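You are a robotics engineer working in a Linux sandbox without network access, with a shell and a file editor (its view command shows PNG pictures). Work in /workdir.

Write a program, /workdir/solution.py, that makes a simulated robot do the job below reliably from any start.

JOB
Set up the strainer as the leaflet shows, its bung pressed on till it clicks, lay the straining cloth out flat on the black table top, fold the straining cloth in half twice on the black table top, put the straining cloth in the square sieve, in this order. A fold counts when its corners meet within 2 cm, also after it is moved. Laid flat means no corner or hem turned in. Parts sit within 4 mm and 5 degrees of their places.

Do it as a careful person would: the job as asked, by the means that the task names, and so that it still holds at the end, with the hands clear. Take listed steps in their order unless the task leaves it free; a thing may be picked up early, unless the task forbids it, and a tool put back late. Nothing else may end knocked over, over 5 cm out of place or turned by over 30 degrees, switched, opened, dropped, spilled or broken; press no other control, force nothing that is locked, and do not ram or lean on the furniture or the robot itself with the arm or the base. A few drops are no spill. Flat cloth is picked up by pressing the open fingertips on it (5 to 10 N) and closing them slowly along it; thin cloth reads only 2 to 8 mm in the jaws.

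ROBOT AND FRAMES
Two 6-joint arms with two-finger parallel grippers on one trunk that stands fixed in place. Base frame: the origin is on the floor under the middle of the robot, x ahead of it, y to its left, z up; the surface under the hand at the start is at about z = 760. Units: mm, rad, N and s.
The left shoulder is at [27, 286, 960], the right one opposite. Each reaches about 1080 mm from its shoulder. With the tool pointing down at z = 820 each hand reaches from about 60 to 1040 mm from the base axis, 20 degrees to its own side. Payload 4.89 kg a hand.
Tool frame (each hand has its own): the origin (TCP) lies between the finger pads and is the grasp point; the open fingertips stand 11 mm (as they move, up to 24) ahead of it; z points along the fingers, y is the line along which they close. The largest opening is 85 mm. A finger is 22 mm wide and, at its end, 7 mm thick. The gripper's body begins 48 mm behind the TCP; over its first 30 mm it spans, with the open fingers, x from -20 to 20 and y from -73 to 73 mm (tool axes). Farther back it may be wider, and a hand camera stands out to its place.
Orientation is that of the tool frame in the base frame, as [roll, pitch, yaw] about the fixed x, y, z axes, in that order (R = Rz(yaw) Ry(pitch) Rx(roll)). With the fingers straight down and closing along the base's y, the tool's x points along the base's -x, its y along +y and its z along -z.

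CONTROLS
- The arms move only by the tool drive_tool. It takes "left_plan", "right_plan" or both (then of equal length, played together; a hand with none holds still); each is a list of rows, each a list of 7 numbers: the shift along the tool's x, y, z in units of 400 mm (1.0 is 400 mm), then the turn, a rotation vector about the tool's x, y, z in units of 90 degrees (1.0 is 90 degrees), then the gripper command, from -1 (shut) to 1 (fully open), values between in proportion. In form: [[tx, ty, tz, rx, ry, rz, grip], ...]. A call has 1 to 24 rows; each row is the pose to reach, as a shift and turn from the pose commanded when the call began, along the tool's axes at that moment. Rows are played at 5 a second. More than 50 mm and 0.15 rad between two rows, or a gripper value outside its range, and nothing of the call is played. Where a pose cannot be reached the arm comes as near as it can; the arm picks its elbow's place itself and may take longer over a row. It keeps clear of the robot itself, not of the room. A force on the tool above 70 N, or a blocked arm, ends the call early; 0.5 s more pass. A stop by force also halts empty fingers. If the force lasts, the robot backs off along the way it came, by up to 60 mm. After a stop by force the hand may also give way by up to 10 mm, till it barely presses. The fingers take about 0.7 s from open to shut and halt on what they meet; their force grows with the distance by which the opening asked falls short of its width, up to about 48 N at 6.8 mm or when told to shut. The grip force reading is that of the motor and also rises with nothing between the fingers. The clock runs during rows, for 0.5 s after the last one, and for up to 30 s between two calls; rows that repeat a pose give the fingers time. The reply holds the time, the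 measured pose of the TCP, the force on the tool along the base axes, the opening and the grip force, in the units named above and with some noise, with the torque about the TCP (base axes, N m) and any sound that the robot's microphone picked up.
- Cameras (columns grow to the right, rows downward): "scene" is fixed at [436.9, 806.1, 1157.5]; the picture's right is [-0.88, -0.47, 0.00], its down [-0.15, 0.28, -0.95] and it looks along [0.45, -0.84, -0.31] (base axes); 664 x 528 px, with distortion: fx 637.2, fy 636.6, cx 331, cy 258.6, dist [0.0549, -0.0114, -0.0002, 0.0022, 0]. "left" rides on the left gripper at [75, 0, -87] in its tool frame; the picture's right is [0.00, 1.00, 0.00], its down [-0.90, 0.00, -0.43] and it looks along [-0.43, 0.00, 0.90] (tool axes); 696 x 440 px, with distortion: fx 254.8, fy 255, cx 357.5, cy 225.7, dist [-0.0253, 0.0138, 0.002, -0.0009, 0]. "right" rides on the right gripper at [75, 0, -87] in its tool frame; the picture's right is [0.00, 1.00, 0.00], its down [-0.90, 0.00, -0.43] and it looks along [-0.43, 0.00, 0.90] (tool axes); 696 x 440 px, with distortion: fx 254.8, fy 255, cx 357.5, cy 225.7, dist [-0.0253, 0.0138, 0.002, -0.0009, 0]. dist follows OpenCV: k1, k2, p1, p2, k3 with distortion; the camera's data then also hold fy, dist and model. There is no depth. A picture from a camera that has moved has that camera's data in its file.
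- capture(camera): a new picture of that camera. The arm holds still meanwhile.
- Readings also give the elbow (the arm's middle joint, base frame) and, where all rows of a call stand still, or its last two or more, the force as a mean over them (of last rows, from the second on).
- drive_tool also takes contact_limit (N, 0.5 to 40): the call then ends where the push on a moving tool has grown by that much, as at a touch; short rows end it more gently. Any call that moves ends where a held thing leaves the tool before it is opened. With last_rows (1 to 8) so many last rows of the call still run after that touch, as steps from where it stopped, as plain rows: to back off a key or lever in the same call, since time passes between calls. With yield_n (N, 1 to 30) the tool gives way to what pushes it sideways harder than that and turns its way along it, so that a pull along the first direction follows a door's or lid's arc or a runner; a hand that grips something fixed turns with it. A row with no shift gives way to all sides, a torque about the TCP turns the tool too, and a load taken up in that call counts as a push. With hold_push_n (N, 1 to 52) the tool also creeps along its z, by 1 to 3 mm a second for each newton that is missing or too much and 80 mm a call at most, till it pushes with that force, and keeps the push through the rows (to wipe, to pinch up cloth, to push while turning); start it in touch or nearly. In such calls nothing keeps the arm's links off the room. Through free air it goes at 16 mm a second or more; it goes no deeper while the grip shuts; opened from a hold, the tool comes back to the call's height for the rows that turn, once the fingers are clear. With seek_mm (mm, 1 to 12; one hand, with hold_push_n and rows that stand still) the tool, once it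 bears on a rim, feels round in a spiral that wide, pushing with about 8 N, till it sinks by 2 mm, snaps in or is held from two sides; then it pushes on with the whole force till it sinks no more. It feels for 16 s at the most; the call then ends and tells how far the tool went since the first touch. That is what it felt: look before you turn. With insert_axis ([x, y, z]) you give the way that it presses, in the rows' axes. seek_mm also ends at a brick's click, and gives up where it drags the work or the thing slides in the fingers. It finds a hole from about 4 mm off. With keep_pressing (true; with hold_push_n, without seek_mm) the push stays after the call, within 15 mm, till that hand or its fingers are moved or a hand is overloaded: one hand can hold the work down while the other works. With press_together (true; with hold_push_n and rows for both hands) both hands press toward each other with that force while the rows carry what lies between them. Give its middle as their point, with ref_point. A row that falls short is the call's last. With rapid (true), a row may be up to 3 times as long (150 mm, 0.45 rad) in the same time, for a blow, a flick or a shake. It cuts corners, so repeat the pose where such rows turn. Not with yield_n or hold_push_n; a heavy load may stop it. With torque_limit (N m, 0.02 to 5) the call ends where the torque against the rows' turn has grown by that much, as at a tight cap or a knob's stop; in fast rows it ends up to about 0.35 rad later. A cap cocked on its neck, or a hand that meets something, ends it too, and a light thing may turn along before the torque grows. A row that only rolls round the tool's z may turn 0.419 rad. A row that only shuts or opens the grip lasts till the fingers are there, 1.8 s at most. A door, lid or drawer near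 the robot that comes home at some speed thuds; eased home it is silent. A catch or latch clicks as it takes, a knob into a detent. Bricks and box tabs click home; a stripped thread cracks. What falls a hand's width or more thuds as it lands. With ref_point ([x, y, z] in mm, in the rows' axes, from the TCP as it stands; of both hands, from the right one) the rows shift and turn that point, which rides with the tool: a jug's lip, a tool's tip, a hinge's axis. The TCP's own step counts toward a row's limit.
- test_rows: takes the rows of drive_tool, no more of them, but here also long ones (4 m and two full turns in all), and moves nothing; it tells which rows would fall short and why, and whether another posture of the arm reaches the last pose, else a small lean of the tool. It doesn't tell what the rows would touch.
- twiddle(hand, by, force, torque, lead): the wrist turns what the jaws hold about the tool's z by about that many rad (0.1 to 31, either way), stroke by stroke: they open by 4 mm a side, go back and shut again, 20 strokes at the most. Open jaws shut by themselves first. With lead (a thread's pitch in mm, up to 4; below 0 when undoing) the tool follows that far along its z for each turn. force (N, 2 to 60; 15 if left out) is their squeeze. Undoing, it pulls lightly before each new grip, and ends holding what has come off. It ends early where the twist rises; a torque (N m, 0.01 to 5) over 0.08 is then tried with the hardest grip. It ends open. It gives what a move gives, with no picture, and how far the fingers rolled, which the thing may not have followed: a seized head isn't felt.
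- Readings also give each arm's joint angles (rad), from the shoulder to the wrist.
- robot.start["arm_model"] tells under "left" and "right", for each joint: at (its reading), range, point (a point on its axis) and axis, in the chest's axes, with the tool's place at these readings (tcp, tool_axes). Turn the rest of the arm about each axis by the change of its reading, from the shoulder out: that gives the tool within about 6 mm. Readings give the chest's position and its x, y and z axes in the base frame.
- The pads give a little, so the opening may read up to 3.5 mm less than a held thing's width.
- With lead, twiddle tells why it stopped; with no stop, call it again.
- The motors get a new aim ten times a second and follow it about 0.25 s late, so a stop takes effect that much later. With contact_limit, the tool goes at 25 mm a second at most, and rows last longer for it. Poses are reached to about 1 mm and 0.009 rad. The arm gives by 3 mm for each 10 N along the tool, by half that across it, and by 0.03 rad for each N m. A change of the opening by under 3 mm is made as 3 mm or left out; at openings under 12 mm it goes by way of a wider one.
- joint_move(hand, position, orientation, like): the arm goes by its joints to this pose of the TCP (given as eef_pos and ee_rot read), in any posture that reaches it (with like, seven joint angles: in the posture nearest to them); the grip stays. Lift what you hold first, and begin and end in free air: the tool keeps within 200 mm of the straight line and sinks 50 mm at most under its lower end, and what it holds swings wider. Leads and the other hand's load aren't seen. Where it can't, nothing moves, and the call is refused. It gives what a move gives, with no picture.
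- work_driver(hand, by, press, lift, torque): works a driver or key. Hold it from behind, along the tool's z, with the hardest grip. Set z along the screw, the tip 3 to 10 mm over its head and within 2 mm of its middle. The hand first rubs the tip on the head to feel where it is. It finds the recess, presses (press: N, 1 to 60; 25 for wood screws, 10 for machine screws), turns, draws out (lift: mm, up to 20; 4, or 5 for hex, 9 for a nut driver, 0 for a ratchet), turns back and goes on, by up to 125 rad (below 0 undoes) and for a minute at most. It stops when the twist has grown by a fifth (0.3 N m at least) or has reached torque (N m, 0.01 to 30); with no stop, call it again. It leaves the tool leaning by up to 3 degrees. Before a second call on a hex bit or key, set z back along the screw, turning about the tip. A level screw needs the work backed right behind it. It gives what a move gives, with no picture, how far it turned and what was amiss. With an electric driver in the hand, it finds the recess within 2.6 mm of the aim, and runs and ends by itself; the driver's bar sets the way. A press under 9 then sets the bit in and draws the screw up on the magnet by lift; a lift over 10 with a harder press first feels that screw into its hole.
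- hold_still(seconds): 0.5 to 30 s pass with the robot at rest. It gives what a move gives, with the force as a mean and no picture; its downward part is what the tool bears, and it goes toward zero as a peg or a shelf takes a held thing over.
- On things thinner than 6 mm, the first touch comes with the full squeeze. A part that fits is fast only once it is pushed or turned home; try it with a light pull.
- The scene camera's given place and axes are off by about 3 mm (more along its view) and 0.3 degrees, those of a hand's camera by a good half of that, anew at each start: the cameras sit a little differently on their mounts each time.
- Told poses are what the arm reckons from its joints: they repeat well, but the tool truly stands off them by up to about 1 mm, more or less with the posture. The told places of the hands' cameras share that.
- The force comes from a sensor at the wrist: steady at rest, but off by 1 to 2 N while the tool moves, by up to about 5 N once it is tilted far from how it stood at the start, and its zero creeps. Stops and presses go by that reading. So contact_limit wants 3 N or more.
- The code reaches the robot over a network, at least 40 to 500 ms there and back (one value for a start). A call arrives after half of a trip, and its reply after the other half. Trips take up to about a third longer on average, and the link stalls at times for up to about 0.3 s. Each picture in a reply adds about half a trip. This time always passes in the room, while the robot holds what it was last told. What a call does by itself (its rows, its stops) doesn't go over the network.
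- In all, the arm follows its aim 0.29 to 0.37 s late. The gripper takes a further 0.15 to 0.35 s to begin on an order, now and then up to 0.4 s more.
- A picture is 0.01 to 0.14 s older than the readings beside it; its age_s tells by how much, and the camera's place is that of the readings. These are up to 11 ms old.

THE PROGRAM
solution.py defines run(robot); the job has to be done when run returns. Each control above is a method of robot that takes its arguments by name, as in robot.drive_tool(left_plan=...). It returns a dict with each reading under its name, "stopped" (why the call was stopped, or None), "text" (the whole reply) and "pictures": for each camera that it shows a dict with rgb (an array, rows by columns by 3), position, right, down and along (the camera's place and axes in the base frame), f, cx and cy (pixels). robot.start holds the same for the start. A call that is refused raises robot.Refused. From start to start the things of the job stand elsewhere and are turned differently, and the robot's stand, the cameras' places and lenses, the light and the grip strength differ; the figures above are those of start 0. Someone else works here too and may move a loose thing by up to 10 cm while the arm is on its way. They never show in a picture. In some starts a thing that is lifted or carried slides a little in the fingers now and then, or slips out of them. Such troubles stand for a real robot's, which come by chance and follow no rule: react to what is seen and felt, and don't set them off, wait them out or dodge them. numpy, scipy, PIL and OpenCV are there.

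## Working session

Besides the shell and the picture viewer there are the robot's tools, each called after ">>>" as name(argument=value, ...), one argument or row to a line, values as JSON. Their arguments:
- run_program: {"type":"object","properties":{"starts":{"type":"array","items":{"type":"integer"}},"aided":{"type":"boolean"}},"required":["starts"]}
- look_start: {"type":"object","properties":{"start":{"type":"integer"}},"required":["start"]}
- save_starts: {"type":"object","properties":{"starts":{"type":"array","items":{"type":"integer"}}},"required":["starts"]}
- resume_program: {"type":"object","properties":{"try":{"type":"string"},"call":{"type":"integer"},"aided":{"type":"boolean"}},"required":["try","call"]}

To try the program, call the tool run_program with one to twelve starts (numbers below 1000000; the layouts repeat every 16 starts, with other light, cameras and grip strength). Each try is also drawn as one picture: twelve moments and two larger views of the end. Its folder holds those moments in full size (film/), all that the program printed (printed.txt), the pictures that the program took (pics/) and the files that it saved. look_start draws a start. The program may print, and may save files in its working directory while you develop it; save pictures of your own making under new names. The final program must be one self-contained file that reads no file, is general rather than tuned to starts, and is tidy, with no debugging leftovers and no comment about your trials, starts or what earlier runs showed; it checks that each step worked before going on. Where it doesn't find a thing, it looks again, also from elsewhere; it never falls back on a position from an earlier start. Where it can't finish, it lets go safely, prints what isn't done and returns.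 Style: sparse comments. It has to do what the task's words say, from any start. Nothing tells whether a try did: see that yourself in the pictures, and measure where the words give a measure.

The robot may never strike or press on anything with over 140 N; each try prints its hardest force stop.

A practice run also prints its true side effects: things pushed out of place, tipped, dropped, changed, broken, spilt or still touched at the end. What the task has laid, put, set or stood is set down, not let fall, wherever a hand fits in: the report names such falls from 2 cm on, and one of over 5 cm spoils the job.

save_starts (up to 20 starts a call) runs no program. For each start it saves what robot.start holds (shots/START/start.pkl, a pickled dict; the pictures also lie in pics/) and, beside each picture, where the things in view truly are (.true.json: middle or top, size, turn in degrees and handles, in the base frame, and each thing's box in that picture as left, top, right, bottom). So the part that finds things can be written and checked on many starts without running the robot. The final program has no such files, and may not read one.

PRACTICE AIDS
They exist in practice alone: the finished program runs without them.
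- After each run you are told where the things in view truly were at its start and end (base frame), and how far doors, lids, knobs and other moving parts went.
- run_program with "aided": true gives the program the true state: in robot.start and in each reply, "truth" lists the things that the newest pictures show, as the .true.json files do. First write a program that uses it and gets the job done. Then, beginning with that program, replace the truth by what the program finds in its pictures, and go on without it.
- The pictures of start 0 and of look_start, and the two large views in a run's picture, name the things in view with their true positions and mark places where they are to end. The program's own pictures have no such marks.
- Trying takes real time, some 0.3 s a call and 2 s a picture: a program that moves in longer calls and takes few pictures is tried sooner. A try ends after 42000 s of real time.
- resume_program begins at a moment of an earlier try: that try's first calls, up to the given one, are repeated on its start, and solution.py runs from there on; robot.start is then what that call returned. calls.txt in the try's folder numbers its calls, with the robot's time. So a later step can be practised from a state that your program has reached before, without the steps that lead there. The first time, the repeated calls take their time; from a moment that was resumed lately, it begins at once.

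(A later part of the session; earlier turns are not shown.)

>>> resume_program(
  try="096_start109",
  call=304,
  aided=true,
)

```text
start 109: the program ran to its end; ended at 602 s after 26 calls; force stops 0; side effects: none; picture: runs/103_start109/film.png
truly, at the start (base frame, mm): straining pan middle [719.0, 371.0, 790.0], turned -17.0 degrees; support bar middle [494.0, -309.0, 781.0], turned -85.0 degrees; support bar middle [540.0, -305.0, 781.0], turned -85.0 degrees; support bar middle [585.0, -301.0, 781.0], turned -85.0 degrees; square sieve middle [774.0, -347.0, 786.0], turned -131.0 degrees; drain bung middle [423.0, 261.0, 772.0], turned -119.0 degrees; straining cloth middle [659.0, 8.0, 782.0], its own corners [[626.0, -18.0, 761.0], [708.0, -55.0, 761.0], [724.0, 2.0, 818.0], [543.0, 118.0, 761.0]], 26% lying open; black table top top [675.0, 100.0, 760.0], turned 0.0 degrees; square sieve top [774.0, -347.0, 772.0], turned -131.0 degrees; sieve board middle [661.0, -294.0, 768.0], turned -85.0 degrees; aluminium guide bar middle [700.0, 630.0, 769.0], turned -2.0 degrees
truly, at the end (base frame, mm): straining pan middle [719.0, 371.0, 790.0], turned -17.0 degrees; support bar middle [698.0, 305.0, 803.0], turned 163.0 degrees; support bar middle [720.0, 371.0, 803.0], turned -17.0 degrees; support bar middle [739.0, 438.0, 803.0], turned -17.0 degrees; square sieve middle [718.0, 371.0, 827.0], turned 163.0 degrees; straining cloth middle [496.0, 55.0, 762.0], its own corners [[562.0, 218.0, 764.0], [579.0, -98.0, 761.0], [565.0, -100.0, 767.0], [562.0, 213.0, 769.0]], 51% lying open; black table top top [675.0, 100.0, 760.0], turned 0.0 degrees; square sieve top [718.0, 371.0, 813.0], turned -17.0 degrees; sieve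 board middle [661.0, -294.0, 768.0], turned -85.0 degrees
<run_path>.Mishap: the fingers didn't get hold of the cloth
```

```bash
cd /workdir; dev/hp 220 6 bow,pinch2,up,over,low,off,hang,laid,end,shut
```

```text
103_start109
[6 569s p0] pinched [('right', 1.8)]
[7 569s p1] RESULT pinch [(84.7, -0.2, 258.3), (1.8, -0.4, 7.8)] [[2, 146, 5], [318, 159, 1], [317, 158, 8], [5, 147, 7]] gap 316
[10 571s p3] RESULT kink [(84.7, -0.2, 258.3), (1.8, 3.3, 8.1)] [[3, 146, 4], [319, 155, 1], [318, 154, 9], [7, 147, 8]] gap 316
[16 580s p5] RESULT bow [(84.7, -0.1, 258.2), (17.8, -0.8, 95.7)] [[3, 146, 4], [319, 156, 1], [322, 139, 6], [9, 147, 10]] gap 319
[23 595s p6] pinched [('left', 0.0)]
[26 602s p6] Traceback (most recent call last):
  File "solution.py", line 2622, in run
    main(Spy(robot))
    ~~~~^^^^^^^^^^^^
  File "solution.py", line 2652, in main
    EXP(job)
    ~~~^^^^^
  File "solution.py", line 2725, in EXP
    edge_pinch(job, "left", P(22, 0, 0), v, h0)
    ~~~~~~~~~~^^^^^^^^^^^^^^^^^^^^^^^^^^^^^^^^^
  File "solution.py", line 2704, in edge_pinch
    job.pinch({hand: (p, R)})
    ~~~~~~~~~^^^^^^^^^^^^^^^^
  File "solution.py", line 1959, in pinch
    raise Mishap("the fingers didn't get hold of the cloth")
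<run_path>.Mishap: the fingers didn't get hold of the cloth
```

View /workdir/tmp/a.png

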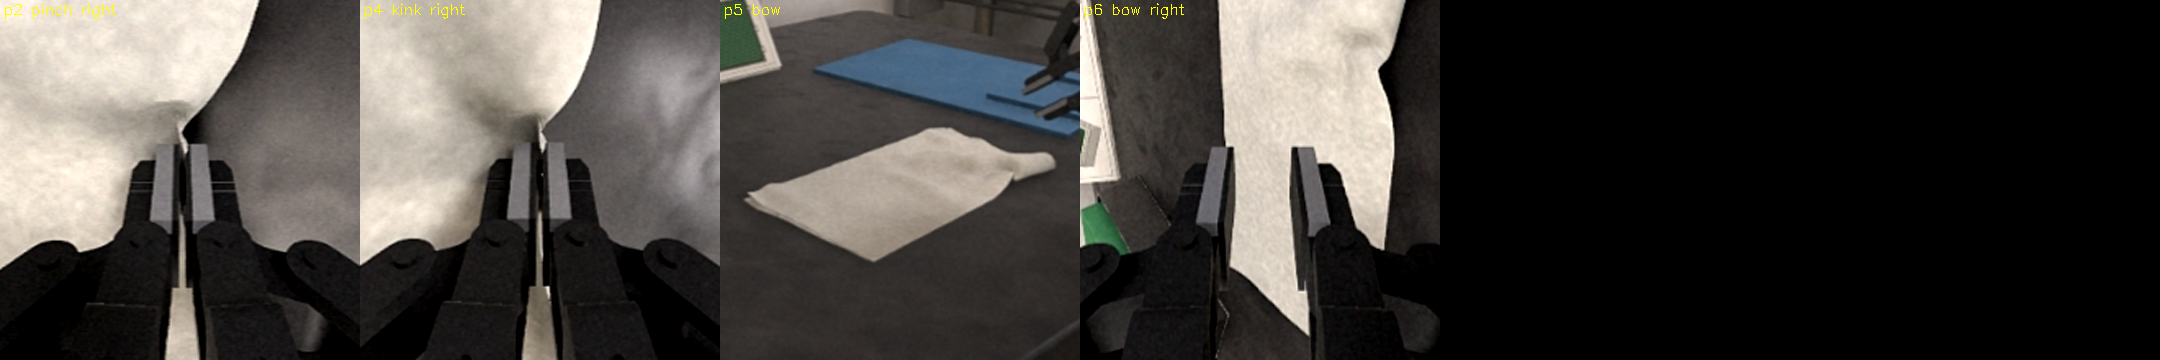

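```bash
cd /workdir
for s in 97 98 105 106 108 109; do echo == $s; grep -A22 "ACT transfer" runs/096_start$s/log.txt | grep -v ">>" | awk '/ACT transfer/{p=1} /ACT (pair|hem|bulge|smooth|fold)/{p=0} p' | cut -c1-170; done | head -150
```

```text
== 97
== 98
== 105
[450 934s p110] ACT transfer
[452 938s p110] plan [0] [('left', array([426.,  58.]), 0.0)]
[457 950s p110] pinched 2.0
[461 967s p110] deeper 2.3
[465 975s p110] deeper 2.0
[468 981s p110] the cloth: the fingers didn't get hold of all layers
[474 989s p111]    truth [[618, 158, 764], [616, 150, 764], [609, 155, 761], [610, 150, 782]] 795.0 0.24 [ 8  9 21 21]
[475 989s p112]    truth [[618, 158, 764], [616, 150, 764], [609, 155, 761], [610, 150, 782]] 795.0 0.24 [ 8  9 21 21]
[475 989s p112] quad [[488.0, 0.0], [636.0, 2.0], [621.0, 161.0], [463.0, 143.0]] [149. 160. 159. 145.] [8. 5. 3. 6.] 16.1 0.231 0.0
[475 989s p112] box [2.7 3.7]
[475 989s p112] corners [([494, 1], 0.2), ([635, 5], 0.6), ([620, 160], 0.35), ([466, 139], 0.35)] 0.026373980069511176 148.0073706350093
[604 1286s p140] ACT transfer
[606 1290s p140] plan [0] [('left', array([418.,  69.]), 0.0)]
[611 1303s p140] pinched 2.0
[615 1311s p140] deeper 1.7
[619 1318s p140] deeper 0.0
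[622 1325s p140] the cloth: the fingers didn't get hold of all layers
[628 1333s p141]    truth [[590, -39, 761], [595, -37, 761], [591, -41, 767], [583, -38, 761]] 782.0 0.25 [ 5  8 10  7]
[629 1333s p142]    truth [[590, -39, 761], [595, -37, 761], [591, -41, 767], [583, -38, 761]] 782.0 0.25 [ 5  8 10  7]
[629 1333s p142] quad [[442.0, -7.0], [600.0, -43.0], [628.0, 114.0], [470.0, 144.0]] [162. 160. 160. 154.] [3. 6. 3. 5.] 8.0 0.253 0.0
[629 1333s p142] box [5.9 5.9]
[629 1333s p142] ACT transfer
[631 1338s p142] plan [0] [('left', array([448.,  60.]), 0.0)]
[636 1351s p142] pinched 0.0
[639 1357s p142] the cloth: the fingers didn't get hold of all layers
[645 1366s p143]    truth [[598, -40, 761], [603, -37, 761], [599, -41, 767], [590, -39, 761]] 781.0 0.25 [ 5  8 11  8]
[646 1366s p144]    truth [[598, -40, 761], [603, -37, 761], [599, -41, 767], [590, -39, 761]] 781.0 0.25 [ 5  8 11  8]
[646 1366s p144] quad [[448.0, -10.0], [607.0, -43.0], [633.0, 115.0], [476.0, 141.0]] [163. 160. 159. 154.] [5. 7. 3. 4.] 11.6 0.251 0.0
[646 1366s p144] box [6.2 5.1]
[646 1366s p144] ACT transfer
[648 1370s p144] plan [0] [('left', array([458.,  77.]), 0.0)]
[653 1383s p144] pinched 1.7
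[657 1391s p144] deeper 0.0
[660 1397s p144] the cloth: the fingers didn't get hold of all layers
[666 1405s p145]    truth [[604, -50, 761], [609, -48, 761], [604, -51, 767], [597, -49, 761]] 780.0 0.26 [5 8 9 7]
[667 1405s p146]    truth [[604, -50, 761], [609, -48, 761], [604, -51, 767], [597, -49, 761]] 780.0 0.26 [5 8 9 7]
[667 1405s p146] quad [[458.0, -5.0], [614.0, -54.0], [655.0, 100.0], [501.0, 142.0]] [163. 160. 160. 152.] [3. 8. 3. 4.] 6.8 0.253 0.0
[667 1405s p146] box [5.4 7.2]
[667 1405s p146] ACT transfer
[669 1410s p146] plan [0] [('left', array([474.,  70.]), 0.0)]
[674 1427s p146] pinched 2.3
[678 1435s p146] deeper 0.3
[681 1441s p146] the cloth: the fingers didn't get hold of all layers
[685 1445s p146] Stopped: no success with the cloth. Not done: spread the cloth, fold it twice and put it in the sieve.
== 106
== 108
== 109
[335 633s p86] ACT transfer
[337 636s p86] plan [0] [('left', array([415.,  67.]), 0.0)]
[342 648s p86] pinched 2.4
[346 660s p86] deeper 3.5
[347 660s p87]    truth [[579, -33, 769], [571, -33, 768], [566, -37, 761], [577, -33, 772]] 796.0 0.22 [ 8  9 16  3]
[349 664s p88]    truth [[534, -14, 794], [519, 16, 793], [506, 45, 800], [536, -13, 799]] 954.0 0.08 [33 32 65  5]
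[353 673s p89]    truth [[829, 513, 881], [809, 507, 880], [772, 506, 886], [829, 515, 886]] 1043.0 0.08 [20 37 57  5]
[356 683s p90]    truth [[834, 409, 820], [786, 442, 814], [751, 442, 813], [831, 407, 823]] 838.0 0.24 [58 35 87  4]
[361 690s p91]    truth [[834, 410, 820], [786, 442, 814], [751, 442, 813], [832, 408, 822]] 839.0 0.24 [58 35 88  3]
[361 690s p91] in sieve [122. 159. 160. 159.] 0.9428751761279446 0.0 (array([3.92, 5.59, 4.36, 2.34]), 10.164214940539988)
[361 690s p91] box [4.2 1.8]
[362 690s p91] plan [0] [('left', array([728., 384.]), 0.0)]
[367 706s p91] pinched [('left', 5.2)]
[378 740s p92]    truth [[520, 223, 765], [498, 205, 780], [502, 154, 762], [514, 224, 782]] 812.0 0.2 [32 54 73 18]
[379 740s p93]    truth [[520, 223, 765], [498, 205, 780], [502, 154, 762], [514, 224, 782]] 812.0 0.2 [32 54 73 18]
[379 740s p93] quad [[424.0, 148.0], [526.0, 169.0], [479.0, 315.0], [356.0, 289.0]] [104. 154. 125. 156.] [5. 7. 6. 6.] 14.0 0.193 0.0
[379 740s p93] corners [([424, 151], 0.26), ([505, 157], 0.03), ([527, 183], 0.08), ([508, 267], 0.0), ([487, 304], 0.03), ([359, 287], 0.49)] 0.010856579836861868 140.90
```

```bash
cd /workdir; ls; ls dev; wc -l dev/*.py
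```

```text
__pycache__
dev
pics
runs
shots
solution.py
start0
tmp
a_head.py
b_view.py
base0.py
c_parts.py
cam0.py
chain.py
d_table.py
e_arms.py
exp1.py
f_strainer.py
final.py
free.py
g_outline.py
h_cloth.py
hang.py
hp
lg
lg2
m1.py
m10.py
m11.py
m12.py
m13.py
m14.py
m15.py
m16.py
m17.py
m18.py
m19.py
m2.py
m3.py
m4.py
m5.py
m6.py
m7.py
m8.py
m9.py
mk.sh
mont.py
old_exp0.py
pics
py
show
st.py
stdata.py
t.py
v1.py
v2.py
v3.py
x.py
y_run.py
z_dev.py
   101 dev/a_head.py
   193 dev/b_view.py
    81 dev/base0.py
   283 dev/c_parts.py
    36 dev/cam0.py
    32 dev/chain.py
   119 dev/d_table.py
   251 dev/e_arms.py
   154 dev/exp1.py
   744 dev/f_strainer.py
     5 dev/final.py
    21 dev/free.py
   119 dev/g_outline.py
   698 dev/h_cloth.py
    28 dev/hang.py
     4 dev/m1.py
    16 dev/m10.py
    39 dev/m11.py
    16 dev/m12.py
    36 dev/m13.py
     8 dev/m14.py
    29 dev/m15.py
    24 dev/m16.py
    27 dev/m17.py
    14 dev/m18.py
    34 dev/m19.py
    13 dev/m2.py
    24 dev/m3.py
    45 dev/m4.py
    39 dev/m5.py
    18 dev/m6.py
    22 dev/m7.py
     2 dev/m8.py
     8 dev/m9.py
    15 dev/mont.py
    53 dev/old_exp0.py
    26 dev/st.py
    12 dev/stdata.py
   165 dev/t.py
     3 dev/v1.py
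     1 dev/v2.py
     1 dev/v3.py
   108 dev/x.py
    15 dev/y_run.py
   103 dev/z_dev.py
  3785 total
```

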